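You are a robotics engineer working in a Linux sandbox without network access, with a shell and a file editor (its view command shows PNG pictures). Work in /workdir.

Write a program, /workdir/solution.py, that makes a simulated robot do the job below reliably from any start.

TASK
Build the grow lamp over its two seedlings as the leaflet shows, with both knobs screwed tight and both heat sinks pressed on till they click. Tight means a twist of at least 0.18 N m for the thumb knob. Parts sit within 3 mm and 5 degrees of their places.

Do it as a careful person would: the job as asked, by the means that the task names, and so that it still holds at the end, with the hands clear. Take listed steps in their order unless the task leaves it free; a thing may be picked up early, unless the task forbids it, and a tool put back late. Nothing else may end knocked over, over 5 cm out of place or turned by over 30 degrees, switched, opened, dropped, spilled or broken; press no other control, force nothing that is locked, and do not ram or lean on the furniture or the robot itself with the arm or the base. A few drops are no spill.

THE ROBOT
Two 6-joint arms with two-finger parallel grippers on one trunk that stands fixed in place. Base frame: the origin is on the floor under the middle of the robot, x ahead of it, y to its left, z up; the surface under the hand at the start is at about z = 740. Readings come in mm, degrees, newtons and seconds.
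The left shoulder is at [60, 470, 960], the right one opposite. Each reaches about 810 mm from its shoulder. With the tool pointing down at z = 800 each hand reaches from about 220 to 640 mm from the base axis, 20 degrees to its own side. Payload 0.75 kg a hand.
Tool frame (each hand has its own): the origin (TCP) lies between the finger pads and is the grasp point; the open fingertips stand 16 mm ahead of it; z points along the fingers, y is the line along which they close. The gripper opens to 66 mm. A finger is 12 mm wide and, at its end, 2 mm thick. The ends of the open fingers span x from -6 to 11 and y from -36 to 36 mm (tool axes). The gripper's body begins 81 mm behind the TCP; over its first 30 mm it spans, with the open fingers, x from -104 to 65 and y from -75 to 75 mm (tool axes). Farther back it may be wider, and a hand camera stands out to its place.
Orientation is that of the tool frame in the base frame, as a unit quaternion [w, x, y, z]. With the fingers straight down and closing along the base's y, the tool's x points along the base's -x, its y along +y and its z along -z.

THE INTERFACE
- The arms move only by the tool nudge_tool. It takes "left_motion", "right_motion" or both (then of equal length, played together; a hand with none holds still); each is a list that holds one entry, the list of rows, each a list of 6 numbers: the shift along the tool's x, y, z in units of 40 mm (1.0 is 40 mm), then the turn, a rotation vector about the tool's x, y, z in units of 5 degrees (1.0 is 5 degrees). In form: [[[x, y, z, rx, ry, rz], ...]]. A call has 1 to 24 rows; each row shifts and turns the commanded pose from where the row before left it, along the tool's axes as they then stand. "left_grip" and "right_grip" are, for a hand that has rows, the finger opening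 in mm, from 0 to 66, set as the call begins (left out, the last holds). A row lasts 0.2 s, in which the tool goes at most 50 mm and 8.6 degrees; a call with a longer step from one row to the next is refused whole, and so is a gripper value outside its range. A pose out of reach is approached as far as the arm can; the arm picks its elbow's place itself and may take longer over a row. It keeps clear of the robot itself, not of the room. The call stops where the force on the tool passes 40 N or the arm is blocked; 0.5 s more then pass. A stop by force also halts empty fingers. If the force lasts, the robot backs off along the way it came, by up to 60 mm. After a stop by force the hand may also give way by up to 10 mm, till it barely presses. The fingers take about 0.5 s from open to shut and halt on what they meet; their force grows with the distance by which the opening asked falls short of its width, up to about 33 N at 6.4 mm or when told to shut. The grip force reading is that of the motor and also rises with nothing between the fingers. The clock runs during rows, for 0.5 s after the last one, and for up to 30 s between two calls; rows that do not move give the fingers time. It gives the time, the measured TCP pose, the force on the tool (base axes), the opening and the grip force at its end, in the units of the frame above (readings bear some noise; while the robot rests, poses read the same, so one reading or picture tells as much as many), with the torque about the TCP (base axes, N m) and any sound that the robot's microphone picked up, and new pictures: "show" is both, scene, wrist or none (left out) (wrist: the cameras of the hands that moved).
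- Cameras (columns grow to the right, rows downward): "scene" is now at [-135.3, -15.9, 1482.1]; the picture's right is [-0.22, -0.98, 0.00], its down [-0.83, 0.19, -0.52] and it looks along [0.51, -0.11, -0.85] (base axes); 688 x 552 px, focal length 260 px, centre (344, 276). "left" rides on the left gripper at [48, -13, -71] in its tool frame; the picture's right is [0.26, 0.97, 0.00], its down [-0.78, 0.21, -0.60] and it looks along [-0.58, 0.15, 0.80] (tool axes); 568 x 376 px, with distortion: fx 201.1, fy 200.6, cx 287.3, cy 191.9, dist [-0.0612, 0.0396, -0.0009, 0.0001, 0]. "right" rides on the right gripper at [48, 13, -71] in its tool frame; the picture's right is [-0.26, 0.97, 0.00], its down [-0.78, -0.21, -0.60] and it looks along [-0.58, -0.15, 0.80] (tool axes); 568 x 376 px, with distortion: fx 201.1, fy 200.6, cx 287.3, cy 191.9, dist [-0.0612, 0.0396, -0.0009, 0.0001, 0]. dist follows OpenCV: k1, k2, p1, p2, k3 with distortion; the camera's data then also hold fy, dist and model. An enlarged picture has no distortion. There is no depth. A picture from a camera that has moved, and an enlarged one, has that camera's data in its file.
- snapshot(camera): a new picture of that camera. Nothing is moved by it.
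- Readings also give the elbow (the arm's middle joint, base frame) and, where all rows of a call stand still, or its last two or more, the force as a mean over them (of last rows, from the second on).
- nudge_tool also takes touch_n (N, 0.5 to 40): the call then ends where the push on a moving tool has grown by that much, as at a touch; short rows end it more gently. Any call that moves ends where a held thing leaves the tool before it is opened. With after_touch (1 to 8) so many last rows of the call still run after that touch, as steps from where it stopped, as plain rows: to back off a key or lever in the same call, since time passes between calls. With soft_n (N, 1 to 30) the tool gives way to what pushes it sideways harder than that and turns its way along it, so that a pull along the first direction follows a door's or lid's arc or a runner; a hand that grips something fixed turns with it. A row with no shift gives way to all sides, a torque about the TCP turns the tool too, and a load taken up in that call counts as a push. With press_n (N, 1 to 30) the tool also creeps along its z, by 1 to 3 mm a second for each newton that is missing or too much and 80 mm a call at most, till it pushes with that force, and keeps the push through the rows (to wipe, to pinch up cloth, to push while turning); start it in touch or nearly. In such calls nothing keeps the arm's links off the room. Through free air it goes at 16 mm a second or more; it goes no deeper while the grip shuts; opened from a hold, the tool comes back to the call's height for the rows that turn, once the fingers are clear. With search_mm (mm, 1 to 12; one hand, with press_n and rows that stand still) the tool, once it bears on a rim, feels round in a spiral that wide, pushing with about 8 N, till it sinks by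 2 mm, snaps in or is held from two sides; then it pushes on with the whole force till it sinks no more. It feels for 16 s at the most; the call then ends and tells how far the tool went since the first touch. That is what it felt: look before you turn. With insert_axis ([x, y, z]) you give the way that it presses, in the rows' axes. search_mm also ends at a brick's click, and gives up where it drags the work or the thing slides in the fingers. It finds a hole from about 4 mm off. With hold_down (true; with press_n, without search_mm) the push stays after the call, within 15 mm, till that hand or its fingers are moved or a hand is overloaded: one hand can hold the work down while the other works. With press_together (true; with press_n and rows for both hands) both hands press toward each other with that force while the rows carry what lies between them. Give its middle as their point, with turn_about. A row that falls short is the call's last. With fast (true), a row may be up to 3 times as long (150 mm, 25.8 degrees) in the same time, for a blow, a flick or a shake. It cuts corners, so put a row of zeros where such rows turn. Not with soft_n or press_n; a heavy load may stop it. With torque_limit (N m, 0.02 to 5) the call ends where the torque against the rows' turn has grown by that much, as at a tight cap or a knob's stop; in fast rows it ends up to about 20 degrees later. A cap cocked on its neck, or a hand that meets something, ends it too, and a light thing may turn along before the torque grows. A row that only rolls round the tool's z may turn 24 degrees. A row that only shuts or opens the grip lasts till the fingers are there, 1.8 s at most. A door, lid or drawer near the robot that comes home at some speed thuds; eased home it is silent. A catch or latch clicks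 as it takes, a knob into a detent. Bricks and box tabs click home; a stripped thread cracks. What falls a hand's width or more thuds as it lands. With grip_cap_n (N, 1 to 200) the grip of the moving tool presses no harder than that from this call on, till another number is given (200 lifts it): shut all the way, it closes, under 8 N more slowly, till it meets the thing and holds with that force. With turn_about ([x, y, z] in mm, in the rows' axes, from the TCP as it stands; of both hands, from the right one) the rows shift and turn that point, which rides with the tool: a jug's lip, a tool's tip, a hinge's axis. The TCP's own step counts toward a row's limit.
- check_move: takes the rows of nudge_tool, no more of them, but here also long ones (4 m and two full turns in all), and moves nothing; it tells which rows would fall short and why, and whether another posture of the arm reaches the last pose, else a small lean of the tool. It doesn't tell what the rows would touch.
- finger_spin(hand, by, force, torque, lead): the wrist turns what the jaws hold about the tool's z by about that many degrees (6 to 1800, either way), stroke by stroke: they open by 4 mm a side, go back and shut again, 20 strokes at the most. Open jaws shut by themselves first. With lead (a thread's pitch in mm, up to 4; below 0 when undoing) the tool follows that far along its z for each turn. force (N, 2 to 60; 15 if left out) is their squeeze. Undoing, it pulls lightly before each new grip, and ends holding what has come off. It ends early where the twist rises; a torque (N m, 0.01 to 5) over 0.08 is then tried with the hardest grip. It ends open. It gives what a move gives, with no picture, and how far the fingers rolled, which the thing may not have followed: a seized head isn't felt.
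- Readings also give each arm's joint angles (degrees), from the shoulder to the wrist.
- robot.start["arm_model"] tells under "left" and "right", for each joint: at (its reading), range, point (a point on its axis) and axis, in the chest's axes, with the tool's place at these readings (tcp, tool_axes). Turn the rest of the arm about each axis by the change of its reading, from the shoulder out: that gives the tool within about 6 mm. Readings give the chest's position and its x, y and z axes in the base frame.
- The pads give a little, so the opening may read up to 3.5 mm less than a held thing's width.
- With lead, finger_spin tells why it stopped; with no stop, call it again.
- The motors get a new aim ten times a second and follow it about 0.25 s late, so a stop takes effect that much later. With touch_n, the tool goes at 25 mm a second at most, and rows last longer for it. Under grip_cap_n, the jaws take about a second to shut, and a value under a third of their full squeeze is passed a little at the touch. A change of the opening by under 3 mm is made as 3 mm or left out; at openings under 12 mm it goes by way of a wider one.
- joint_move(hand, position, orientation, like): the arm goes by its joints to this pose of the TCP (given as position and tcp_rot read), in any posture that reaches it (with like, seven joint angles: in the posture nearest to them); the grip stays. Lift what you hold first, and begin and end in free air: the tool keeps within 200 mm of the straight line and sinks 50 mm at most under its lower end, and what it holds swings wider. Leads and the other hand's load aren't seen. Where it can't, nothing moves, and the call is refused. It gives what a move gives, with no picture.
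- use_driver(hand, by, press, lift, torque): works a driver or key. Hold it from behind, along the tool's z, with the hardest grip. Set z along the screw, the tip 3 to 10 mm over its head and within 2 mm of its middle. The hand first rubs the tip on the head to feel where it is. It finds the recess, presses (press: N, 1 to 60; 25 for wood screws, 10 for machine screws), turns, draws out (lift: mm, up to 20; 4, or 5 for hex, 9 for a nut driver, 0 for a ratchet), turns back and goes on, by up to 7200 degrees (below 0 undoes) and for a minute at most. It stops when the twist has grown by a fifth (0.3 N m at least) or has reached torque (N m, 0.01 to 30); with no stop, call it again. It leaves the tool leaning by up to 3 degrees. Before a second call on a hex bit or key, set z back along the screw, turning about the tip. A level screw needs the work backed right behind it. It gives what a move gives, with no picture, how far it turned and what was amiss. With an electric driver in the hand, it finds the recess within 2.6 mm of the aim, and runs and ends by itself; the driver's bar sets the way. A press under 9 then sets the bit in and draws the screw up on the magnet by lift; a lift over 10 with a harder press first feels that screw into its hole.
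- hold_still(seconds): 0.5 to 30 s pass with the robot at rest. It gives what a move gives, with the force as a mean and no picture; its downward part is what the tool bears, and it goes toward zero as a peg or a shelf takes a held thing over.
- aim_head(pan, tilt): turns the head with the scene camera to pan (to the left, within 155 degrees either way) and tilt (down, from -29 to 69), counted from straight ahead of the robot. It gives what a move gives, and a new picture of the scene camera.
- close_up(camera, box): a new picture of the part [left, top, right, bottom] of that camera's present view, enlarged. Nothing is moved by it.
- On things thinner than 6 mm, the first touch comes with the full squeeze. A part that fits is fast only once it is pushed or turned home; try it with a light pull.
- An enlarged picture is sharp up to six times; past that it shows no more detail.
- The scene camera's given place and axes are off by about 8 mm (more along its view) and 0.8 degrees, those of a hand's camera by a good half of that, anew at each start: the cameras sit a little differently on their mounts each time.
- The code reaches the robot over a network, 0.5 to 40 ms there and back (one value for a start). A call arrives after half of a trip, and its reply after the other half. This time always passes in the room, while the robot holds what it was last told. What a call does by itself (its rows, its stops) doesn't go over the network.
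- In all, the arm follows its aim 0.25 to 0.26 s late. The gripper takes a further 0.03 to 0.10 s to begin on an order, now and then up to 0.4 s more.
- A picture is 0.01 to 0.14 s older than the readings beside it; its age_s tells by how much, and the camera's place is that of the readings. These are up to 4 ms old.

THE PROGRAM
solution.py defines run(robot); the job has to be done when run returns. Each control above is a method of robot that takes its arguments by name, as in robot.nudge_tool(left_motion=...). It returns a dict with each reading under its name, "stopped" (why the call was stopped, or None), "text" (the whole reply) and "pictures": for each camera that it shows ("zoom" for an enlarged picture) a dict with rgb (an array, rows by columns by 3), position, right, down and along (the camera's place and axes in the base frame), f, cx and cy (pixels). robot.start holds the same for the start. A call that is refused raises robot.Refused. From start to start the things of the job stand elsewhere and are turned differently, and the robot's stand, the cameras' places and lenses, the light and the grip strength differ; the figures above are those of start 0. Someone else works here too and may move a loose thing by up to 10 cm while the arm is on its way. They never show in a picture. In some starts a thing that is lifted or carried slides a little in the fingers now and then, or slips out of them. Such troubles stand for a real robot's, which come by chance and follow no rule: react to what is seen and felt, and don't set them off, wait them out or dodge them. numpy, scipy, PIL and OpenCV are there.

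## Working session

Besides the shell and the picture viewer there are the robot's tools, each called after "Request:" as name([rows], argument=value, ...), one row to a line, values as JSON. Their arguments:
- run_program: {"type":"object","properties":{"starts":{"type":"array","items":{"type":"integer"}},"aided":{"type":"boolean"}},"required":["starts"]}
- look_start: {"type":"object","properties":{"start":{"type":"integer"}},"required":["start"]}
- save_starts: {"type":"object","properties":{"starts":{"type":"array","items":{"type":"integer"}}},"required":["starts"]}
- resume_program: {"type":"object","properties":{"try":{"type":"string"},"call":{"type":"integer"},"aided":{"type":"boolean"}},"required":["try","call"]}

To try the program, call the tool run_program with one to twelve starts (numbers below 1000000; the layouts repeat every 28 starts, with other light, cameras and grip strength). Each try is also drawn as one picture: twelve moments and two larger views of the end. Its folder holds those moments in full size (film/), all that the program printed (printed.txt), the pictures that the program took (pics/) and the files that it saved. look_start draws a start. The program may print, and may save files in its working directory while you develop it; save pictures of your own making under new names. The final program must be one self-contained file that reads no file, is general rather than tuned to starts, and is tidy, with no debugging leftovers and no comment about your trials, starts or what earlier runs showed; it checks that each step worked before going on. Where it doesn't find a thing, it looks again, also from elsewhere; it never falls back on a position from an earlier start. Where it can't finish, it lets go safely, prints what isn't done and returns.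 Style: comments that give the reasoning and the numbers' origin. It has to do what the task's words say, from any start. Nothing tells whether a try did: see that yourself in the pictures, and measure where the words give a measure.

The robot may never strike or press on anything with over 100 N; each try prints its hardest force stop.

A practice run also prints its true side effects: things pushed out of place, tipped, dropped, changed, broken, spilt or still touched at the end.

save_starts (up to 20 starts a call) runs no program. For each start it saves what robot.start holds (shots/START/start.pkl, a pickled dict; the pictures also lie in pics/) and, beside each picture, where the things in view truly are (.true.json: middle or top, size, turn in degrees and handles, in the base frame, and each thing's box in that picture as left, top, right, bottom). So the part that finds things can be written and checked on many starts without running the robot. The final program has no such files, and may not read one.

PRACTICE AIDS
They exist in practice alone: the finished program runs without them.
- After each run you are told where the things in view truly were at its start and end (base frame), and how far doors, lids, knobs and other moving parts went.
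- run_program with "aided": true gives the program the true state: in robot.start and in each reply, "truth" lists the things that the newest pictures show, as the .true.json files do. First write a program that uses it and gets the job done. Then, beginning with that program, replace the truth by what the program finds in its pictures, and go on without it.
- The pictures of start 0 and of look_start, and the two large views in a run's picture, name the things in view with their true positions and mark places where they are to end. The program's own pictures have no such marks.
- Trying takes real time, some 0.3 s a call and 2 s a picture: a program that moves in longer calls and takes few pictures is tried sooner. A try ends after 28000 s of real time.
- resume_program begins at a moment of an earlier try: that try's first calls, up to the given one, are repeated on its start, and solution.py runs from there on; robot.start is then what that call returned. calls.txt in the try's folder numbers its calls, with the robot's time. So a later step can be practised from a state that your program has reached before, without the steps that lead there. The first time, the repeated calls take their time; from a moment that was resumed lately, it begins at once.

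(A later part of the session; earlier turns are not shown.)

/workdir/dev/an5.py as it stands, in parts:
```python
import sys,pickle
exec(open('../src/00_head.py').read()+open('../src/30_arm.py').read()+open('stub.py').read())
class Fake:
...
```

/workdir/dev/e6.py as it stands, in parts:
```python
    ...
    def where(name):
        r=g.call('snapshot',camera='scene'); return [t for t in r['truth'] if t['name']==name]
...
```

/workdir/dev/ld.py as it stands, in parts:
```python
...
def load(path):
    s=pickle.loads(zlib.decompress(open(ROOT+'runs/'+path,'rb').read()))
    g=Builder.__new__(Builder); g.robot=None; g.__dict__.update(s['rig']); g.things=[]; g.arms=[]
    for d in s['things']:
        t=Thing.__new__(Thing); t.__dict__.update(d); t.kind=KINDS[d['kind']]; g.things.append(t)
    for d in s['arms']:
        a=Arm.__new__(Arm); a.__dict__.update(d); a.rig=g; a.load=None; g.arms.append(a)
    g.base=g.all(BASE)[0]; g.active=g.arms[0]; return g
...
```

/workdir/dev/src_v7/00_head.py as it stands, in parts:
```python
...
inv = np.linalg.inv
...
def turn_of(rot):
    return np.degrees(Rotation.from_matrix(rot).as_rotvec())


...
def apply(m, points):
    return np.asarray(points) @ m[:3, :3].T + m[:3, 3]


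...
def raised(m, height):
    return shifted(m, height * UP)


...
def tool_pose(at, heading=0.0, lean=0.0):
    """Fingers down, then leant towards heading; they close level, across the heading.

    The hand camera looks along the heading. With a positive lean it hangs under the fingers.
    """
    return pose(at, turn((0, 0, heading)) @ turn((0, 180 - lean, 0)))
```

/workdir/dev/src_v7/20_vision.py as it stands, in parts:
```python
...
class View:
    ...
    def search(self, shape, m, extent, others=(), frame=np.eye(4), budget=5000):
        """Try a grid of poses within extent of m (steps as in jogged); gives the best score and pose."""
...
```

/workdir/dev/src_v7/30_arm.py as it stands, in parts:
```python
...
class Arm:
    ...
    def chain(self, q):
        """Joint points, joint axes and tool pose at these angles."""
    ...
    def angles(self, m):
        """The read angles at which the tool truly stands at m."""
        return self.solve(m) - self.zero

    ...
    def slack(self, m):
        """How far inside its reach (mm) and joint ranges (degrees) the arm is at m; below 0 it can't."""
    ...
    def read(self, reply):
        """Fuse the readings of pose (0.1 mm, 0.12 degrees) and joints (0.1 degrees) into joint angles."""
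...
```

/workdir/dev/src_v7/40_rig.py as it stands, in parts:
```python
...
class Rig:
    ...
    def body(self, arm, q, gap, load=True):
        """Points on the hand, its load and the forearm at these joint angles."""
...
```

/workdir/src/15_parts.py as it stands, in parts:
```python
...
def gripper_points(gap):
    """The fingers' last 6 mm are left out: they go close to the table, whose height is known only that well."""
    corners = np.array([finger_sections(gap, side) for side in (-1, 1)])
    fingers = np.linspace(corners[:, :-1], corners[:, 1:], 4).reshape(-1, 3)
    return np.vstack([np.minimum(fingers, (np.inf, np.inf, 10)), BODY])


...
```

```bash
cd /workdir; cat src/55_handling.py
```

```text
# ---------------------------------------------------------------- picking and placing

class Handler(Planner):
    """Picks parts up and puts them in their places, looking before and after each contact."""

    def sight(self, arm, thing, sink=3.0, tilt=0.7):
        """Measure a part with the hand's camera; tells whether it stands about where it was thought to."""
        kind = thing.kind
        reach, spin = (8, 8) if thing.measured else (14, 12 if kind.radius > 40 else 90)
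        spin = min(90 if kind is KNOB else spin, kind.symmetry / 2)
        view = self.view(arm, apply(thing.pose, kind.shape.hull), reach + 3)
        m, share, _ = locate([view], kind.shape, thing.pose, (reach, reach, sink, 0, 0, spin),
                             (5, 5, sink / 2, tilt, tilt, 5 if spin else 0.01), self.others(thing))
        if share > SEEN:
            thing.pose, thing.measured = m, True
        return share > SEEN

    def sight_load(self, arm):
        """Measure how the load lies in the fingers; it may have slid or swung between the pads."""
        thing, kind = arm.load, arm.load.kind
        hull = apply(thing.pose, kind.shape.hull)
        view = self.view(arm, np.vstack([hull, hull - (kind.slide + 5) * UP]), 5)
        held, pads = view.tool @ arm.hold, upright(apply(view.tool, (0, 0, 9)), yaw_of(view.tool))
        spin = 12 if kind in (KNOB, SINK) else 0  # these two may turn as the fingers shut
        # The fingers' gap shows that it is there, so a poorer match will do against a background of its colour.
        best = 0.7 * SEEN
        for swing in (0, -8, 8, -16, 16, -24, 24):
            for slide in (0, *np.arange(5, kind.slide + 11, 6), -5):
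                m = pads @ pose(by=(0, swing, 0)) @ inv(pads) @ raised(held, -slide)
                found, share, _ = locate([view], kind.shape, m, (3.5, 2.5, 3.5, 0, 4, spin),
                                         (3, 2, 3, 1, 5, 3 if kind.symmetry else .01), frame=inv(m) @ pads)
                if share > best:
                    arm.hold, best = inv(view.tool) @ found, share + 0.04
                if best > 0.84:
                    break
            if best > 0.6 and swing >= 0:
                break
        thing.pose = arm.tool @ arm.hold

    def sight_mark(self, arm, place, mark, kind, earlier=()):
        """Measure the place with the camera that measures the part, so that their errors cancel.

        Earlier views from elsewhere are fitted along with this one. Gives the view if the mark was seen.
        """
        hull, focus, found = apply(mark.pose, mark.kind.shape.hull), place.focus(mark), []
        frame = inv(mark.pose) @ upright(focus, yaw_of(mark.pose))
        for reach, spin in ((4, 2 * (mark.kind is BAR)), (12, 5 * mark.kind.keyed)):
            view = self.view(arm, hull[norm(hull - focus, axis=1) < kind.surround], reach + 1)
            freedom = (3, 3, 1.5, .4, .4, 1 + spin if mark.kind.symmetry else .01)
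            m, share, _ = locate([view], mark.kind.shape, mark.pose, (reach, reach, 2, 0, 0, spin), freedom,
                                 self.others(mark), frame)
            found.append((share, m, view))
            if share > SEEN + 0.1:
                break
        share, m, view = max(found, key=lambda match: match[0])
        if share < SEEN:
            return None
        if earlier:
            m = fit([view, *earlier], mark.kind.shape, m, freedom, others=self.others(mark), frame=frame)[0]
        if norm((m - mark.pose)[:2, 3]) > 6:
            self.move_lamp(mark.pose, m)
        mark.pose, mark.seen_from = m, norm(view.camera[:3, 3] - focus)
        return view

    def approach(self, arm, thing, tool):
        """Go over the thing and measure it. One that is not there is searched for, and False is given."""
        self.travel(arm, raised(tool, thing.kind.hover))
        if self.sight(arm, thing):
            return True
        self.forget(thing)
        self.survey(thing.at)
        return False

    def reach_down(self, arm, kind, tool):
        """From over a part down to its grip."""
        arm.glide(raised(tool, kind.hover - 6), side=1.2, spin=1.5)
        arm.line(raised(tool, 4), 10)
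        if arm.tool[2, 3] > tool[2, 3] + 10:
            raise Trouble(f"the fingers met something over the {kind.name}")
        arm.line(tool)
        if abs(arm.tool[2, 3] - tool[2, 3]) > 1.5:
            arm.line(tool)  # now with the aim put right

    def shut(self, arm, kind, force):
        gap = arm.grip(0, force, 4)
        if not kind.width - 4.5 < gap < kind.width + 2:
            raise Trouble(f"the fingers shut to {gap} mm on the {kind.name}")

    def pick(self, arm, thing, grip):
        """Take the thing with that grip. Gives False, with nothing touched, if it stands otherwise than planned."""
        kind, planned, guessed = thing.kind, thing.pose, not thing.measured
        arm.opening = kind.opening
        if not self.approach(arm, thing, standing(planned) @ kind.grip(*grip)):
            return False
        turned = wrap(yaw_of(thing.pose) - yaw_of(planned))
        if kind.keyed and abs(turned) > 6:
            return False
        tool = standing(thing.pose) @ kind.grip(grip[0] - turned * (not kind.keyed), *grip[1:])
        # The head's camera places things only to some millimetres, which is too coarse for a narrow squeeze.
        for other in self.loose(*SMALL):
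            if not other.measured and in_way(apply(tool, gripper_points(kind.opening)), other, 15):
                guessed |= self.sight(arm, other)
        if guessed and self.strain(arm, tool, kind.opening, self.ground(thing), kind.hover) == np.inf:
            return False
        self.reach_down(arm, kind, tool)
        self.shut(arm, kind, kind.force)
        # The fingers centre the part between them.
        arm.load, arm.hold, arm.source = thing, inv(arm.tool) @ thing.pose, (thing.pose, grip)
        arm.hold[1, 3] -= apply(arm.hold, inv(thing.pose)[:3] @ np.append(tool[:3, 3], 1))[1]
        arm.line(raised(arm.tool, 30), 10, 0)
        return True

    def let_go(self, arm, kind):
        """Ease off, open, and rise clear of the part."""
        arm.relax()
        arm.load = None
        arm.grip(kind.opening, rows=2)
        arm.line(raised(arm.tool, kind.hover), 12)

    def peeks(self, arm, place, mark, tool):
        """Three unlike poses near the place from which the camera sees that mark past the load, the best first."""
        ground, thing, clear = self.ground(), arm.load, place.clear + arm.load.kind.slide
        level, focus = upright(tool[:3, 3], yaw_of(tool)), place.focus(mark)
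        found = [(-np.inf, raised(tool, clear + 20))]
        # The bar hides its far stud till the hand goes towards that or swings the bar aside.
        far = apply(inv(level), focus)[0] * (thing.kind is BAR)
        for ahead, aside, above, swing in itertools.product(np.arange(min(far, 0) - 25, max(far, 0) + 26, 25),
                                                            (-50, -25, 0, 25, 50), (20, 35),
                                                            (0, -30, 30) if abs(far) > 70 else (0,)):
            m = shifted(swivel(tool[:3, 3], swing) @ tool, level[:3, :3] @ (ahead, aside, clear + above))
            if arm.slack(m) < 0 or ground.headroom(self.body(arm, arm.angles(m), arm.gap))[0] < 8:
                continue
            view = self.masked(View(arm.lens, m @ arm.mount), arm, m)
            edges = view.outline(mark.kind.shape, mark.pose, [(thing.kind.shape, m @ arm.hold)])[0]
            seen = edges.weight[norm(apply(mark.pose, edges.at) - focus, axis=1) < thing.kind.surround].sum()
            found.append((np.log(1 + seen * view.scale(focus)) - norm([ahead, aside, above, 3 * swing]) / 250, m))
        chosen = []
        for _, m in sorted(found, key=lambda option: -option[0]):
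            if all(span_of(m, other) > 45 for other in chosen):
                chosen.append(m)
        return chosen[:3]

    def sight_place(self, arm, place, tool, looks):
        """Measure the load, and each mark of its place from that many sides; the nearest mark comes last."""
        views = []
        for mark in sorted(place.marks, key=lambda mark: -norm(place.focus(mark) - tool[:3, 3])):
            views = []
            for m in self.peeks(arm, place, mark, tool):
                if len(views) < looks:
                    self.travel(arm, m)
                    self.sight_load(arm)
                    views += filter(None, [self.sight_mark(arm, place, mark, arm.load.kind, views)])
        if not views:
            raise Trouble(f"the place for the {arm.load.kind.name} is not seen")

    def put(self, arm, place, grip):
        """Bring the load into its place, with that grip's heading; it is still held afterwards."""
        kind = arm.load.kind
        # The load's turn at its place follows from how it lies in the fingers.
        turned = wrap(grip[0] + 180 - yaw_of(arm.tool) + yaw_of(arm.load.pose))
        turned = np.round(turned / kind.symmetry) * kind.symmetry if kind.keyed and place.carrier else turned

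        def seated():
            return place.pose @ upright((0, 0, 0), turned) @ inv(arm.hold)

        if not place.carrier:
            self.travel(arm, raised(seated(), 20 + kind.slide))
            self.sight_load(arm)
            arm.line(raised(seated(), 12))
            self.lower(arm, place, seated(), 12)
            return
        for attempt in range(4):
            # One look leaves the distance in doubt, so there are two if it wasn't enough.
            self.sight_place(arm, place, seated(), 2 if attempt else 1)
            if self.feel_in(arm, place, seated, attempt):
                return
        raise Trouble(f"the {kind.name} does not go in")

    def feel_in(self, arm, place, seated, attempt):
        """Try the spot that was measured, then a spiral round it; tells whether the load went in."""
        kind, least, enough = arm.load.kind, -np.inf, place.depth / 2
        if kind.thread:
            # A knob slides on by only 3 mm, too little to tell by sight alone. So its height on top of the stud
            # is felt first: off its bore, along the line of the pads, which keep it from tipping.
            top = self.tap(arm, place, seated() @ pose((0, 6 * (-1) ** attempt, 0)))
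            least, enough = kind.thread / 2, kind.thread + np.clip(top - kind.thread - 1.6, 0, 2.4)
            self.back_off(arm, place, top)
        for i, radius in enumerate((0, 1.0, 1.3, 1.6, 1.9, 2.2)):
            angle, tool = 2.4 * (7 * attempt + i), seated()  # the golden angle spreads the tries evenly
            twist = 0.5 * radius * kind.per_mm * np.sin(1.7 * angle) * (kind not in SMALL)
            aside = radius * np.array([np.cos(angle), np.sin(angle), 0])
            height = self.tap(arm, place, shifted(swivel(tool[:3, 3], twist) @ tool, aside))
            if least < height < enough:
                return True
            self.back_off(arm, place, height)
        return False

    def back_off(self, arm, place, height):
        arm.line(raised(arm.tool, max(place.depth + 12 - height, 12)), 8, 0)
        self.sight_load(arm)

    def lower(self, arm, place, tool, level):
        """From that level over the tool's pose, lower the load till it is held up; gives its height over its seat."""
        seat = (tool @ arm.hold)[2, 3]
        height = arm.load.at[2] - seat
        while level > -9:
            # The arm presses with 2 N for each mm that it stays behind, so steps are short near the rim and the seat.
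            before, step = height, 7 if 8 < height < place.depth - 4 else 4
            level -= step
            arm.line(raised(tool, level), 3, 0)
            height = arm.load.at[2] - seat
            if height > level + 2.5 and (height > before - step / 3 or height < 1.5 or arm.push > 22):
                break
        return height

    def tap(self, arm, place, tool):
        """Bring the load straight down on its place once; gives how high over its seat it then is."""
        load, level = arm.load, place.depth + 4
        if norm((arm.tool - tool)[:2, 3]) > 8:
            arm.line(raised(tool, max(place.clear + 18, (arm.true_pose(arm.plan) - tool)[2, 3] - 10)))
            arm.line(raised(tool, level + 10))
        arm.glide(raised(tool, level), arm.hold[:3, 3], 0.6, 0.5 * load.kind.per_mm)
        height = self.lower(arm, place, tool, level)
        # The bar swings between the pads if only one end finds its stud, and a knob's slide in them would mislead.
        if load.kind is KNOB or load.kind is BAR and height < place.depth - 4:
            self.sight_load(arm)
            ends = np.outer((-1, 1), (STUD * (load.kind is BAR), 0, 0))
            height = apply(load.pose, ends)[:, 2].max() - place.pose[2, 3]
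        return height

    def sits(self, arm, thing, place):
        """Whether the part that was just let go is seen seated in its place."""
        # It is sought as it was last held, and then upright at the height of its seat.
        for thing.pose in (thing.pose, upright((*thing.at[:2], place.pose[2, 3]), yaw_of(thing.pose))):
            if self.sight(arm, thing, sink=6, tilt=3):
                break
        else:
            self.forget(thing)
            raise Trouble(f"the {thing.kind.name} is not seen where it was put")
        # A part that looks amiss gets a second chance, with its place measured from this very pose.
        for again in (False, True):
            for mark in place.marks * again:
                self.sight_mark(arm, place, mark, thing.kind)
            miss = inv(place.pose) @ thing.pose
            askew = abs(wrap(yaw_of(miss), thing.kind.symmetry)) if thing.kind.keyed and place.carrier else 0
            if norm(miss[:2, 3]) < 4 and miss[2, 3] < 3 and max(tilt_of(miss), askew) < 3.5:
                return True
        return False
```

```bash
cd /workdir; cat src/60_job.py; cat dev/wrap.py; cat build.sh
```

```text
# ---------------------------------------------------------------- the job

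PITCH = 1.2  # of the studs' thread (mm a turn)
FREE_RUN = 2145  # degrees; the thread is six turns deep, so no knob meets the bar sooner
NIP = 12  # degrees; fingers that slip much farther than this on a seated knob roll off it and drag the lamp
TIGHT = 0.2  # N m beyond the friction; the task asks for 0.18


class Builder(Handler):
    """Builds the lamp in the leaflet's order."""

    def stroke(self, arm, knob, tool, span, force=20):
        """Grip the knob with the hand at tool, turn it clockwise by up to span, let go and come back.

        Near its seat it is watched nip by nip. Gives the number of the nip at which it stayed behind, or 0.
        """
        axis, start, angle, nips, stalled = knob.at, knob.turned, 0, 0, False

        def joints(angles):
            """The hand follows the thread, and presses by 3 mm till that has caught."""
            return [arm.angles(raised(swivel(axis, -angle) @ tool, -PITCH * angle / 360 - 3 * (start < 300)))
                    for angle in angles]

        self.shut(arm, KNOB, force)
        while angle + NIP <= span and not stalled:
            step = np.clip(FREE_RUN - knob.turned, NIP, min(135, span - angle))
            arm.follow(joints(np.linspace(angle, angle + step, int(step / 8) + 2)), 40, 0)
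            angle, knob.turned = angle + step, knob.turned + step
            knob.pose = expected = raised(swivel(axis, -step) @ knob.pose, -PITCH * step / 360)
            knob.twists.append(arm.twist)
            if knob.turned > FREE_RUN:
                nips += 1
                stalled = not self.sight(arm, knob) or wrap(yaw_of(knob.pose) - yaw_of(expected), 45) > NIP / 2
        arm.relax()
        arm.grip(42)
        # An upright hand only turns its last joint, and may do that fast.
        fast = bool(tilt_of(tool) > 177)
        arm.follow(joints(np.linspace(angle, 0, 28)), 110 if fast else 35, fast=fast)
        return nips * stalled

    def screw(self, knob, place):
        """Run a knob down its stud till it stays behind the fingers and needs enough twist; tells if it is on."""
        cost, *choice = cheapest((cost + 500 / span, arm, grip, span) for arm in self.arms
                                 for cost, grip, span in self.strokes(arm, knob, place))
        if cost == np.inf:
            raise Trouble("no hand can turn the knob")
        arm, grip, span = choice
        arm.opening, stalls, tight = KNOB.opening, 0, False

        def centred():
            """The hand's pose for a stroke, from a new look. A knob that is missed twice has come off."""
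            if not self.sight(arm, knob, sink=4, tilt=2):
                if not knob.measured:
                    self.forget(knob)
                knob.measured = False
                raise Trouble("the knob is not seen on its stud")
            return upright(knob.at, yaw_of(place.pose)) @ KNOB.grip(*grip)

        self.travel(arm, raised(upright(knob.at, yaw_of(place.pose)) @ KNOB.grip(*grip), KNOB.hover))
        self.reach_down(arm, KNOB, centred())
        while not tight and stalls < 5 and knob.turned < FREE_RUN + 1080:
            tool = centred()
            if norm((arm.tool - tool)[:3, 3]) > 2:
                arm.glide(tool, side=1.2, spin=3)
            # Squeezed with 20 N the knob slips at about 0.3 N m; each new grip on a stalled one is harder.
            nip = self.stroke(arm, knob, tool, span, 20 + 4 * stalls)
            stalls = stalls + 1 if nip == 1 else min(nip, 1)
            tight = stalls > 1 and max(knob.twists[-stalls:]) - np.median(knob.twists) > TIGHT
        self.let_go(arm, KNOB)
        # A knob that has not sunk after all those turns has not caught the thread, and is put on anew.
        knob.fitted = bool(stalls or knob.at[2] < place.pose[2, 3] + KNOB.thread - 2)
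        self.doubts += ["a knob may not be tight"] * (knob.fitted and not tight)
        return knob.fitted

    def visit(self, sink, kind):
        """Bring the handier hand over a heat sink on the lamp and measure that; gives the arm and its grip's pose."""
        cost, *choice = self.best_grip(kind, sink.pose, self.ground(sink))
        if cost == np.inf:
            raise Trouble("no hand reaches the heat sink")
        arm, grip = choice
        arm.opening = kind.opening
        self.travel(arm, raised(standing(sink.pose) @ kind.grip(*grip), kind.hover))
        if kind is SINK and not self.sight(arm, sink):
            raise Trouble("the heat sink is not seen on the lamp")
        return arm, standing(sink.pose) @ kind.grip(*grip)

    def straighten(self, sink, bar):
        """Check that the fins run across the bar, and turn the heat sink with its shade if they don't."""
        for tries_left in (2, 1, 0):
            arm, tool = self.visit(sink, SINK)
            self.sight(arm, bar)
            # Half of the 5 degrees that are allowed is left for the error of this measurement.
            if abs(wrap(yaw_of(bar.pose) - yaw_of(sink.pose), 180)) < 2.5:
                return True
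            if tries_left:
                self.reach_down(arm, SINK, tool)
                self.shut(arm, SINK, 15)
                self.sight(arm, sink)
                arm.line(swivel(sink.at, wrap(yaw_of(bar.pose) - yaw_of(sink.pose), 180)) @ arm.true_pose(arm.plan), 5, 0)
                self.let_go(arm, SINK)
        self.doubts.append("a heat sink's fins may be askew")
        return True

    def press(self, sink):
        """Push a heat sink straight down, harder and harder, till it snaps."""
        arm, tool = self.visit(sink, FINS)
        arm.glide(raised(tool, 5), side=1.2, spin=3)
        arm.line(raised(tool, -2), 3, 0)
        seat, tip, drift = arm.tool, (0, 0, 16), np.zeros(3)
        for force in range(10, 54, 4):
            # The joints are springs of unlike stiffness; each is led by just what it bears under an upright force.
            joints, axes, here = arm.chain(arm.q + arm.zero)
            torques = np.cross(axes, apply(here, tip) - joints) @ UP * -force / 1000
            miss = apply(here, tip) - apply(seat, tip)
            drift = (drift - 0.5 * miss) * (1, 1, 0) + miss * UP
            lead = arm.angles(shifted(seat, drift)) + np.degrees(torques / STIFFNESS)
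            if arm.follow(np.linspace(arm.plan, lead, 3)[1:], None, 0) or self.snapped or norm(miss) > 8:
                break
        arm.relax()
        arm.line(raised(arm.tool, FINS.hover + 5), 8, 0)
        if not self.snapped:
            raise Trouble("the heat sink has not snapped on")
        return True

    def carry(self, thing, arm, grip, place, end):
        """Take the thing to a place; tells whether it is there."""
        if not self.pick(arm, thing, grip):
            return False
        self.snapped = False
        self.put(arm, place, end)
        if thing.kind.thread and place.carrier:
            # A first stroke starts the thread. From then on the knob is not lifted: that would pull the post out.
            arm.load, thing.fitted, thing.turned = None, True, 0
            self.stroke(arm, thing, arm.tool, 45)
        self.let_go(arm, thing.kind)
        return thing.fitted or self.snapped or self.sits(arm, thing, place)

    def set_aside(self, thing, taboo=np.zeros((0, 3))):
        starts = {arm: self.grips(arm, thing.kind, thing.pose, self.ground(thing)) for arm in self.arms}
        cost, *move = self.plan_aside(thing, starts, taboo)
        if cost < np.inf:
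            self.carry(thing, *move)
        return cost < np.inf

    def drag(self, bar, arm, tools):
        """Pull the bar along with the shut fingers in one of its big holes, then find it anew."""
        planned = bar.pose
        arm.opening = 0.0
        if not self.approach(arm, bar, tools[0]) or span_of(planned, bar.pose) > 8:
            return
        first, last = (shifted(m, (bar.pose - planned)[:3, 3] * (1, 1, 0)) for m in (tools[0], tools[-1]))
        self.reach_down(arm, BAR, first)
        arm.line(last, 8, 0)
        arm.line(between(last, first, 1 / len(tools)), 8, 0)
        arm.line(raised(arm.tool, BAR.hover), 10, 0)
        self.forget(bar)
        self.survey(last[:3, 3])

    def make_room(self, things, coming=(), gone=()):
        """Do the next thing that brings one of these parts within reach: set a neighbour aside, or drag it."""
        cost, *way = cheapest((*self.plan_room(thing, coming, gone), thing) for thing in things)
        if cost < np.inf:
            aside, taboo, drag, thing = way
            if not aside:
                return self.drag(thing, *drag)
            if any(self.set_aside(other, taboo) for other in sorted(aside, key=lambda other: -other.kind.height)):
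                return None
        raise Trouble(f"no grip reaches the {things[0].kind.name}")

    def free_bar(self):
        """Work towards a grip on the bar that will still be possible beside pots and posts; tells if there is one."""
        coming, gone = self.lamp()[:4], self.loose(POT, POST)
        for bar in self.loose(BAR):
            if self.best_grip(BAR, bar.pose, self.ground(bar, *gone, coming=coming))[0] == np.inf:
                self.make_room([bar], coming, gone)
                return False
        return True

    def open_up(self):
        """Fetch one part out that the standing lamp would shut in; tells whether none is left."""
        lamp = self.lamp()
        for thing in self.loose(KNOB, SHADE, MODULE, SINK):
            now, later = (self.best_grip(thing.kind, thing.pose, self.ground(thing, coming=coming))[0] for coming in ((), lamp))
            if later > max(4.5, now + 1.5) and self.set_aside(thing):
                return False
        return True

    def fit_one(self, kind, place):
        """Make the next move that gets a part of this kind into the place; gives the part once it is there."""
        if not self.loose(kind):
            raise Trouble(f"no loose {kind.name} is to be seen")
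        cost, *move = cheapest((*self.plan(thing, place), thing) for thing in self.loose(kind))
        if cost == np.inf:
            return self.make_room(self.loose(kind))
        arm, grip, target, end, thing = move
        if self.carry(thing, arm, grip, target, end) and target is place:
            thing.fitted = True
            return thing
        return None

    def fasten(self, place):
        """Make the next move that gets a knob onto this stud and tight; tells whether it is."""
        for knob in self.all(KNOB):
            if knob.fitted and norm((knob.pose - place.pose)[:2, 3]) < STUD:
                return self.screw(knob, place)
        self.fit_one(KNOB, place)
        return False

    def recover(self):
        """After a mishap: get clear, set down what is still held, and see where everything stands."""
        self.call("hold_still", seconds=1)
        for arm in self.arms:
            if arm.lost_load():
                self.things.remove(arm.load)
                arm.load = None
            if not arm.load and 3 < arm.gap < 60:
                arm.grip(min(66, arm.gap + 12))
        arm = self.active
        near = arm.tool[:3, 3]
        if arm.slack(raised(arm.tool, 40)) > -2:
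            arm.line(raised(arm.tool, 40), 10, 0)
        if thing := arm.load:
            source, grip = arm.source
            cost, *move = self.plan_aside(thing, {arm: {grip: 0}})
            self.put(arm, *move[2:] if cost < np.inf else (Place(None, source[:3, 3], yaw=yaw_of(source)), grip))
            self.let_go(arm, thing.kind)
            if not self.sight(arm, thing, sink=6, tilt=3):
                self.forget(thing)
        self.survey(near)

    def persist(self, step, *arguments):
        """Repeat a step till it gives a result; a mishap is put right and the step taken up again."""
        mishaps, upset = 0, False
        for _ in range(25):
            try:
                if upset:
                    self.recover()
                    upset = False
                if result := step(*arguments):
                    return result
            except Trouble as trouble:
                mishaps, upset = mishaps + 1, True
                if mishaps > 4:
                    raise
                print("Mishap:", trouble)
        raise Trouble("the same step is tried over and over")

    def mount(self, kind, place):
        return self.persist(self.fit_one, kind, place)

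    def build(self):
        sides = (1, -1)
        saucer = self.mount(SAUCER, Place(self.base, (0, 0, PLATE), 6))
        self.persist(self.free_bar)
        for side in sides:
            self.mount(POT, Place(saucer, (side * HOLE, 0, 2.5), 10))
        self.persist(self.open_up)
        posts = [self.mount(POST, Place(self.base, (side * STUD, 0, PLATE), 38 - PLATE)) for side in sides]
        bar = self.mount(BAR, Studs(posts))
        for post in posts:
            self.persist(self.fasten, Place(post, (0, 0, SHOULDER + BAR_TOP), POST_TOP - SHOULDER - BAR_TOP))
        shades = [self.mount(SHADE, Place(bar, (side * HOLE, 0, -12), 26)) for side in sides]
        for shade in shades:
            self.mount(MODULE, Place(shade, (0, 0, 37), 7))
        for shade in shades:
            sink = self.mount(SINK, Place(shade, (0, 0, 37), 7, over=11, guide=bar))
            if not self.snapped:
                self.persist(self.press, sink)
        for sink in self.all(SINK):
            self.persist(self.straighten, sink, bar)

    def withdraw(self):
        """Leave the work with empty hands, well clear of it."""
        try:
            if any(arm.load for arm in self.arms):
                self.recover()
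            for arm in self.arms:
                self.park(arm)
        except Trouble as trouble:
            print("Not done: getting the hands clear;", trouble)


def run(robot):
    builder = Builder(robot)
    try:
        builder.prepare()
        builder.build()
    except (Trouble, robot.Refused) as trouble:
        print("Giving up:", trouble)
    builder.withdraw()
    undone = builder.doubts + [f"{left} x {kind.name} not fitted" for kind, count in STOCK.items() if kind is not HOLDER
                               for left in [count - sum(thing.fitted for thing in builder.all(kind))] if left]
    print("Not done: " + "; ".join(undone) if undone else "The lamp is built.")


# ================================================================ development wrapper
import sys, pickle, time, base64, zlib, traceback, functools
np.set_printoptions(precision=2, suppress=True, linewidth=220)
KINDS={k.name:k for k in (BASE,SAUCER,BAR,POST,POT,SHADE,MODULE,KNOB,SINK,HOLDER)}
NAMES={'lamp base':BASE,'pot saucer':SAUCER,'lamp bar':BAR,'square post':POST,'seedling pot':POT,'lamp shade':SHADE,'light module':MODULE,'thumb knob':KNOB,'heat sink':SINK,'post holder':HOLDER}
class DEV: out=None; n=0; t=0; depth=0; fits=[]; g=None; done=[]; log=[]; last=None; truth=None; pics=0
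def P(*a): print('%4d %5.0f '%(DEV.n,DEV.t)+'  '*DEV.depth+' '.join(map(str,a)),file=DEV.out,flush=True)
def v6(m): return np.r_[m[:3,3],turn_of(m[:3,:3])]
def kname(shape): return next((k.name for k in KINDS.values() if k.shape is shape),'?')
def brief(x):
    if isinstance(x,Arm): return x.name[0].upper()
    if isinstance(x,Thing): return '%s%s'%(x.kind.name,x.at.round().astype(int))
    if isinstance(x,Kind): return x.name
    if isinstance(x,Place): return ('place' if x.carrier else 'spot')+str(x.pose[:3,3].round().astype(int))
    if isinstance(x,np.ndarray) and x.shape==(4,4): return str(x[:3,3].round(1))
    if isinstance(x,(tuple,list)): return '('+','.join(map(brief,x))+')'
    if isinstance(x,float): return '%.2f'%x
    return str(x)
def traced(cls,name,inline=False):
    f=getattr(cls,name)
    @functools.wraps(f)
    def w(self,*a,**k):
        if not inline: P(name,*map(brief,a))
        DEV.depth+=1
        try: r=f(self,*a,**k)
        except Trouble as e:
            if not hasattr(e,'told'): e.told=1; P('TROUBLE',e)
            raise
        finally: DEV.depth-=1
        if inline: P(name,*map(brief,a),'->',brief(r))
        elif r is False: P('-> False')
        return r
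    setattr(cls,name,w)
_call=Rig.call
def call(self,name,**k):
    DEV.n+=1; r=_call(self,name,**k)
    if 'time' in r: DEV.t=r['time']
    if 'left_position' in r: DEV.last=r
    DEV.log.append((name,k,{a:b for a,b in r.items() if a not in('pictures','truth')},[(a.q.copy(),a.aim) for a in self.arms]))
    extra=[l for l in r.get('text','').split('\n') if re.search('heard|reach',l) and 'none' not in l.lower()]
    if r.get('stopped') or extra: P('!!',name,r.get('stopped'),extra)
    return r
Rig.call=call
_fit=fit
def fit(views,shape,start,freedom,spans=(2.5,1.5,1.,.7),others=(),prior=None,frame=np.eye(4)):
    r=_fit(views,shape,start,freedom,spans,others,prior,frame); ref=getattr(DEV,'ref',None); ref=start if ref is None else ref
    i=len(DEV.fits); v=views[0]
    if hasattr(v,'tool'):
        P('fit#%d %s %.2f'%(i,kname(shape),r[1]),r[0][:3,3],'yaw %.1f tilt %.1f'%(yaw_of(r[0]),tilt_of(r[0])),'d',v6(inv(ref@frame)@r[0]@frame).round(1))
        DEV.fits.append(dict(n=DEV.n,png=cv2.imencode('.png',v.rgb)[1],blocked=cv2.imencode('.png',v.blocked)[1],f=v.f,middle=v.middle,camera=v.camera,tool=v.tool,kind=kname(shape),ref=ref,start=start,args=getattr(DEV,'args',None),freedom=freedom,others=[(kname(s),m) for s,m in others],frame=frame,result=r))
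    return r
_locate=locate
def locate(views,shape,m,extent,*a,**k):
    DEV.ref=m; DEV.args=extent
    try: return _locate(views,shape,m,extent,*a,**k)
    finally: DEV.ref=DEV.args=None
_line,_glide,_grip=Arm.line,Arm.glide,Arm.grip
def rt(arm,e,at):
    u=at[:2]-arm.shoulder[:2]; u=u/norm(u); return np.array([e[:2]@u,e[1]*u[0]-e[0]*u[1],e[2]]).round(1)
def line(self,goal,*a,**k):
    r=_line(self,goal,*a,**k); p=self.hold[:3,3] if self.load else np.zeros(3)
    if VERBOSE: P('line z%.1f'%goal[2,3],'err',rt(self,apply(self.tool,p)-apply(goal,p),goal[:3,3]),turn_of(self.tool[:3,:3]@goal[:3,:3].T).round(1),'F',DEV.last[self.name+'_force'],self.gap)
    return r
def glide(self,goal,point=(0,0,0),*a,**k):
    n=DEV.n; r=_glide(self,goal,point,*a,**k)
    if VERBOSE: P('glide %d'%(DEV.n-n),'err',rt(self,apply(self.tool,point)-apply(goal,point),goal[:3,3]),turn_of(self.tool[:3,:3]@goal[:3,:3].T).round(1))
    return r
def grip(self,*a,**k):
    r=_grip(self,*a,**k)
    if VERBOSE: P('grip',a,r,DEV.last[self.name+'_finger_force'])
    return r
Arm.line,Arm.glide,Arm.grip=line,glide,grip
for n_ in TRACED:
    if hasattr(Builder,n_): traced(Builder,n_)
for n_ in ('plan','sits','tap'): traced(Builder,n_,True)
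def state(g):
    return dict(n=DEV.n,things=[{**t.__dict__,'kind':t.kind.name} for t in g.things],done=list(DEV.done),
        rig={k:v for k,v in g.__dict__.items() if k not in('robot','arms','things','base','active') and not callable(v)},
        arms=[{**{k:v for k,v in a.__dict__.items() if k!='rig'},'lens':{**a.lens,'rgb':0*a.lens['rgb']},'load':g.things.index(a.load) if a.load else None} for a in g.arms])
def checkpoint(g,tag):
    open('cp_%s.bin'%tag,'wb').write(zlib.compress(pickle.dumps(state(g)))); P('CHECKPOINT',tag,'call',DEV.n)
def restore(robot,s):
    g=Builder.__new__(Builder); g.robot=robot; g.__dict__.update(s['rig']); g.things=[]; g.arms=[]
    for d in s['things']:
        t=Thing.__new__(Thing); t.__dict__.update(d); t.kind=KINDS[d['kind']]; g.things.append(t)
    for d in s['arms']:
        a=Arm.__new__(Arm); a.__dict__.update(d); a.rig=g; a.load=None if d['load'] is None else g.things[d['load']]; g.arms.append(a)
    g.base=g.all(BASE)[0]; g.active=g.arms[0]; DEV.n=s['n']; DEV.replay=list(s['done']); DEV.done=list(s['done']); DEV.last=robot.start
    return g
_mount=Builder.mount
def mount(self,kind,*a,**k):
    if getattr(DEV,'replay',None): return self.things[DEV.replay.pop(0)]
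    if len(DEV.done)>=STOP_AFTER: raise StopIteration
    t=_mount(self,kind,*a,**k); DEV.done.append(self.things.index(t)); checkpoint(self,len(DEV.done)); return t
Builder.mount=mount
def true_of(name,at):
    T=[t for t in DEV.last.get('truth') or [] if name in t['name']]
    t=min(T,key=lambda t:norm(np.array(t['centre'][:2])-at[:2]),default=None)
    return t and (t['centre'],t['yaw'],t['tilt'])
def report(a,tag):
    r=DEV.last; P(tag,'tool',a.tool[:3,3],'yaw %.1f'%yaw_of(a.tool),'gap',a.gap,r[a.name+'_finger_force'],'F',r[a.name+'_force'],'T',r[a.name+'_torque'])
def said(r): P('TEXT',[l for l in r['text'].split('\n') if not re.match(r'(left|right|chest|head|time|truth)',l)])
def true_things(g):
    r=g.call('snapshot',camera='scene'); return r.get('truth') or []
def run(robot):
    DEV.out=open('out.txt','w'); DEV.n=0; DEV.fits=[]; DEV.done=[]; DEV.log=[]; DEV.depth=0; DEV.replay=None; t0=time.process_time()
    try:
        if STATE: g=restore(robot,pickle.loads(zlib.decompress(base64.b64decode(STATE))))
        else:
            g=Builder(robot); begin(g); checkpoint(g,0)
        DEV.g=g; experiment(g)
    except StopIteration: pass
    except Exception as e:
        P('END',traceback.format_exc() if not isinstance(e,Trouble) else e); print('FAILED',repr(e))
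    finally:
        P('cpu %.0f'%(time.process_time()-t0)); pickle.dump(DEV.fits,open('fits.pkl','wb')); pickle.dump(DEV.log,open('log.pkl','wb')); DEV.out.close()
def begin(g):
    g.prepare(); P('base',v6(g.base.pose))
    for a in g.arms: P(a.name,a.zero,v6(a.mount@inv(a.nominal_mount)))
    cv2.imwrite('clutter.png',np.dstack([g.clutter-TABLE,g.ground().tops-TABLE,60*g.table]).clip(0,255).astype(np.uint8)[::-1,::-1])
_take=Builder.take_stock
def take_stock(self,outlook):
    old=list(self.things); _take(self,outlook); DEV.pics+=1; v=outlook.view
    pickle.dump(dict(rgb=cv2.imencode('.png',v.rgb)[1],blocked=cv2.imencode('.png',v.blocked)[1],f=v.f,middle=v.middle,camera=v.camera,things=[(t.kind.name,t.pose,t.fitted,t in old) for t in self.things]),open('stock_%d.pkl'%DEV.pics,'wb'))
    P('stock#%d'%DEV.pics,'gone',brief([t for t in old if t not in self.things]),'new',brief([t for t in self.things if t not in old]),'missing',brief(self.missing()))
Builder.take_stock=take_stock
_align=Builder.align_head
def align_head(self,v,seen):
    _align(self,v,seen); pickle.dump(dict(rgb=cv2.imencode('.png',v.rgb)[1],blocked=cv2.imencode('.png',v.blocked)[1],f=v.f,middle=v.middle,camera=v.camera),open('first.pkl','wb'))
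Builder.align_head=align_head
_sits=Builder.sits
def sits(self,arm,thing,place):
    r=_sits(self,arm,thing,place); miss=inv(place.pose)@thing.pose
    P('  miss',miss[:3,3].round(1),'tilt %.1f yaw %.1f'%(tilt_of(miss),wrap(yaw_of(miss),thing.kind.symmetry or 1)),'true',true_of(next(k for k,v in NAMES.items() if v is thing.kind),thing.at)); return r
Builder.sits=sits
_follow=Arm.follow
def follow(self,path,pace=30.,learn=.6,**k):
    r=_follow(self,path,pace,learn,**k); f=sys._getframe(1)
    if f.f_code.co_name=='press': report(self,'  push %d'%f.f_locals['force'])
    if f.f_code.co_name=='stroke' and not learn:
        L=f.f_locals; P('  piece %d of %d'%(L['angle']+L['step'],L['knob'].turned+L['step']),'twist %.2f'%(10.4*self.sign*np.radians(self.plan-self.q)[5]),'T %.2f'%DEV.last[self.name+'_torque'][2],'err',(self.tool-self.true_pose(self.plan))[:3,3].round(1),self.gap)
    return r
Arm.follow=follow
def experiment(g):
    try: g.build()
    finally: g.withdraw(); P('doubts',g.doubts); print('doubts',g.doubts,'fitted',sum(t.fitted for t in g.things))
#!/bin/bash
# build.sh [final] | [-s checkpoint.bin] [-n stop_after] [-q] [extra.py]
cd /workdir
if [ "$1" = final ]; then cat src/*.py > solution.py; exit; fi
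S=""; N=99; V=True; X=""
while [ $# -gt 0 ]; do case $1 in -s) S=$(base64 -w0 $2); python3 -c "import pickle,zlib;print('resume at call',pickle.loads(zlib.decompress(open('$2','rb').read()))['n'])"; shift;; -n) N=$2; shift;; -q) V=False;; *) X=$1;; esac; shift; done
{ cat src/*.py; echo; echo "STATE='$S'; STOP_AFTER=$N; VERBOSE=$V; TRACED='mount pick put let_go calibrate screw stroke press straighten drag make_room set_aside open_up recover survey find_lamp move_lamp forget'.split()"; cat dev/wrap.py $X; } > solution.py
python3 -c "exec(open('solution.py').read())"
```

```bash
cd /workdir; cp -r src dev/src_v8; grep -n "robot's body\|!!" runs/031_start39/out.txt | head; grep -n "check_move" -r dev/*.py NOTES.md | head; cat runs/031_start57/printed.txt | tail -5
```

```text
172: 160   295       !! nudge_tool None ["left hand out of reach, approached as far as the arm can: row 2 (row 2: the arm would meet the robot's body; short by 4.0 mm and 1.0 degrees)"]
177: 164   299       !! nudge_tool None ['heard: thud']
Mishap: no loose pot is to be seen
Mishap: no loose pot is to be seen
Mishap: no loose pot is to be seen
doubts [] fitted 3
FAILED Trouble('no loose pot is to be seen')
```

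View /workdir/start0/pics/000_scene.png

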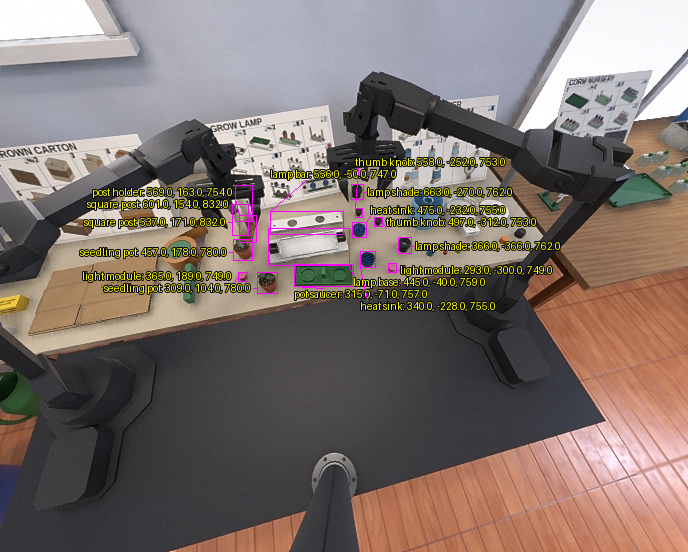

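```bash
cd /workdir; cat > dev/e_body.py <<'E'
def begin(g): pass
def experiment(g):
    res=[]; rng=np.random.default_rng(0)
    def row(a,b):
        s=inv(a)@b; return [*map(float,s[:3,3]/40),*map(float,turn_of(s[:3,:3])/5)]
    n=0
    while n<700:
        arm=g.arms[n%2]
        m=tool_pose((rng.uniform(170,380),rng.uniform(-400,400),rng.uniform(758,800)),rng.uniform(-180,180),rng.choice([0,15,30,40,50]))
        if min(arm.slack(m),arm.slack(raised(m,60)))<2: continue
        pts=g.body(arm,arm.angles(m),66)
        if pts[pts[:,2]<900,0].min()>240: continue
        n+=1
        here=arm.aim; qs=np.linspace(arm.q,arm.angles(raised(m,200) if arm.slack(raised(m,200))>0 else raised(m,60)),8)[1:]
        ms=[here]+[arm.chain(q)[2] for q in qs]+[raised(m,h) for h in (60,40,20,0)]
        try: r=g.robot.check_move(**{arm.name+'_motion':[[row(a,b) for a,b in zip(ms,ms[1:])]]})
        except g.robot.Refused as e: r={'text':'REF '+str(e)}
        res.append((arm.name,m,r['text']))
    pickle.dump(res,open('body.pkl','wb'))
E
./build.sh -q dev/e_body.py
```

```text
(no output)
```

Request:
run_program(starts=[39])

```text
start 39: the program ran to its end; ended at 8 s after 700 calls; force stops 0; side effects: none; picture: runs/032_start39/film.png
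truly, at the start (base frame, mm): lamp base middle [444.0, -23.0, 759.0], turned -86.0 degrees; pot saucer middle [308.0, 9.0, 757.0], turned -84.0 degrees; lamp bar middle [555.0, 10.0, 747.0], turned -90.0 degrees; square post middle [528.0, 207.0, 832.0], turned -100.0 degrees; seedling pot middle [497.0, 300.0, 780.0], turned -82.0 degrees; lamp shade middle [508.0, -208.0, 762.0], turned 117.0 degrees; light module middle [416.0, 172.0, 749.0], turned -29.0 degrees; square post middle [593.0, 196.0, 832.0], turned -100.0 degrees; seedling pot middle [326.0, 212.0, 780.0], turned -158.0 degrees; lamp shade middle [467.0, -329.0, 762.0], turned 97.0 degrees; light module middle [285.0, 145.0, 749.0], turned 60.0 degrees; thumb knob middle [613.0, 1.0, 753.0], turned -105.0 degrees; heat sink middle [305.0, -140.0, 755.0], turned -102.0 degrees; thumb knob middle [598.0, -297.0, 753.0], turned -125.0 degrees; heat sink middle [349.0, -218.0, 755.0], turned 135.0 degrees; post holder middle [561.0, 202.0, 754.0], turned -100.0 degrees
truly, at the end (base frame, mm): lamp base middle [444.0, -23.0, 759.0], turned -86.0 degrees; pot saucer middle [308.0, 9.0, 757.0], turned -84.0 degrees; lamp bar middle [555.0, 10.0, 747.0], turned -90.0 degrees; square post middle [528.0, 207.0, 832.0], turned -100.0 degrees; seedling pot middle [497.0, 300.0, 780.0], turned -82.0 degrees; lamp shade middle [508.0, -208.0, 762.0], turned 117.0 degrees; light module middle [416.0, 172.0, 749.0], turned -29.0 degrees; square post middle [593.0, 196.0, 832.0], turned -100.0 degrees; seedling pot middle [326.0, 212.0, 780.0], turned -158.0 degrees; lamp shade middle [467.0, -329.0, 762.0], turned 97.0 degrees; light module middle [285.0, 145.0, 749.0], turned 60.0 degrees; thumb knob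 middle [613.0, 1.0, 753.0], turned -105.0 degrees; heat sink middle [305.0, -140.0, 755.0], turned -102.0 degrees; thumb knob middle [598.0, -297.0, 753.0], turned -125.0 degrees; heat sink middle [349.0, -218.0, 755.0], turned 135.0 degrees; post holder middle [561.0, 202.0, 754.0], turned -100.0 degrees
```

```bash
cd /workdir; cat > dev/b1.py <<'E'
import pickle,re,collections,numpy as np
exec(''.join(open('/workdir/src/'+f).read() for f in ('00_head.py','10_shapes.py','15_parts.py')))
R=pickle.load(open('/workdir/runs/032_start39/body.pkl','rb'))
c=collections.Counter(re.sub(r'[\d.]+','#',t)[:200] for _,_,t in R)
for k,v in c.most_common(8): print(v,repr(k))
E
python3 dev/b1.py
```

```text
366 'every row is in reach'
73 "left hand would fall short: row #, #, #, # (row #: the arm would meet the robot's body; short by # mm and # degrees; no clear posture reaches the last pose from here)"
71 "right hand would fall short: row #, #, #, # (row #: the arm would meet the robot's body; short by # mm and # degrees; no clear posture reaches the last pose from here)"
31 "right hand would fall short: row #, #, # (row #: the arm would meet the robot's body; short by # mm and # degrees; no clear posture reaches the last pose from here)"
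19 "left hand would fall short: row #, #, # (row #: the arm would meet the robot's body; short by # mm and # degrees; no clear posture reaches the last pose from here)"
14 "left hand would fall short: row #, # (row #: the arm would meet the robot's body; short by # mm and # degrees; no clear posture reaches the last pose from here; it does with the tool turned by [-#, #,"
11 "left hand would fall short: row #, #, # (row #: the arm would meet the robot's body; short by # mm and # degrees; no clear posture reaches the last pose from here; it does with the tool turned by [-#,"
9 "right hand would fall short: row #, # (row #: the arm would meet the robot's body; short by # mm and # degrees; no clear posture reaches the last pose from here; it does with the tool turned by [-#, #"
```

```bash
cd /workdir; cat >> dev/b1.py <<'E'
print()
pts=gripper_points(66)
D=[]
for name,m,t in R:
    mm=re.search(r'short: row ([\d, ]+) \(row \d+: (.*?);',t)
    if mm and 'body' not in mm.group(2): continue
    rows=[int(x) for x in mm.group(1).split(',')] if mm else []
    if rows and min(rows)<8: continue
    for k,h in zip((8,9,10,11),(60,40,20,0)):
        D.append((raised(m,h),k in rows))
        if k in rows: break
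print(len(D),sum(b for _,b in D))
P=np.array([apply(m,pts) for m,_ in D]); B=np.array([b for _,b in D])
for z in range(780,900,10):
    mx=np.where(P[...,2]<z,P[...,0],999).min(1)
    best=min(((( mx<x)!=B).sum(),x) for x in range(150,260,2))
    print(z,best,'all bad caught at',np.sort(mx[B])[-4:].round(), 'good lowest',np.sort(mx[~B])[:4].round())
E
python3 dev/b1.py | tail -14
```

```text
1998 299
780 (np.int64(297), 162) all bad caught at [999. 999. 999. 999.] good lowest [170. 179. 182. 182.]
790 (np.int64(298), 150) all bad caught at [999. 999. 999. 999.] good lowest [162. 168. 169. 171.]
800 (np.int64(298), 150) all bad caught at [999. 999. 999. 999.] good lowest [158. 161. 162. 169.]
810 (np.int64(272), 188) all bad caught at [999. 999. 999. 999.] good lowest [148. 156. 161. 162.]
820 (np.int64(208), 184) all bad caught at [999. 999. 999. 999.] good lowest [139. 149. 158. 161.]
830 (np.int64(129), 180) all bad caught at [999. 999. 999. 999.] good lowest [108. 116. 129. 137.]
840 (np.int64(124), 176) all bad caught at [207. 999. 999. 999.] good lowest [ 85.  95.  97. 109.]
850 (np.int64(180), 166) all bad caught at [178. 179. 180. 204.] good lowest [73. 76. 84. 85.]
860 (np.int64(204), 158) all bad caught at [178. 179. 180. 203.] good lowest [63. 68. 73. 74.]
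870 (np.int64(226), 150) all bad caught at [177. 177. 178. 180.] good lowest [53. 59. 63. 69.]
880 (np.int64(246), 150) all bad caught at [176. 177. 178. 180.] good lowest [43. 51. 53. 69.]
890 (np.int64(266), 150) all bad caught at [176. 177. 178. 180.] good lowest [43. 51. 53. 69.]
```

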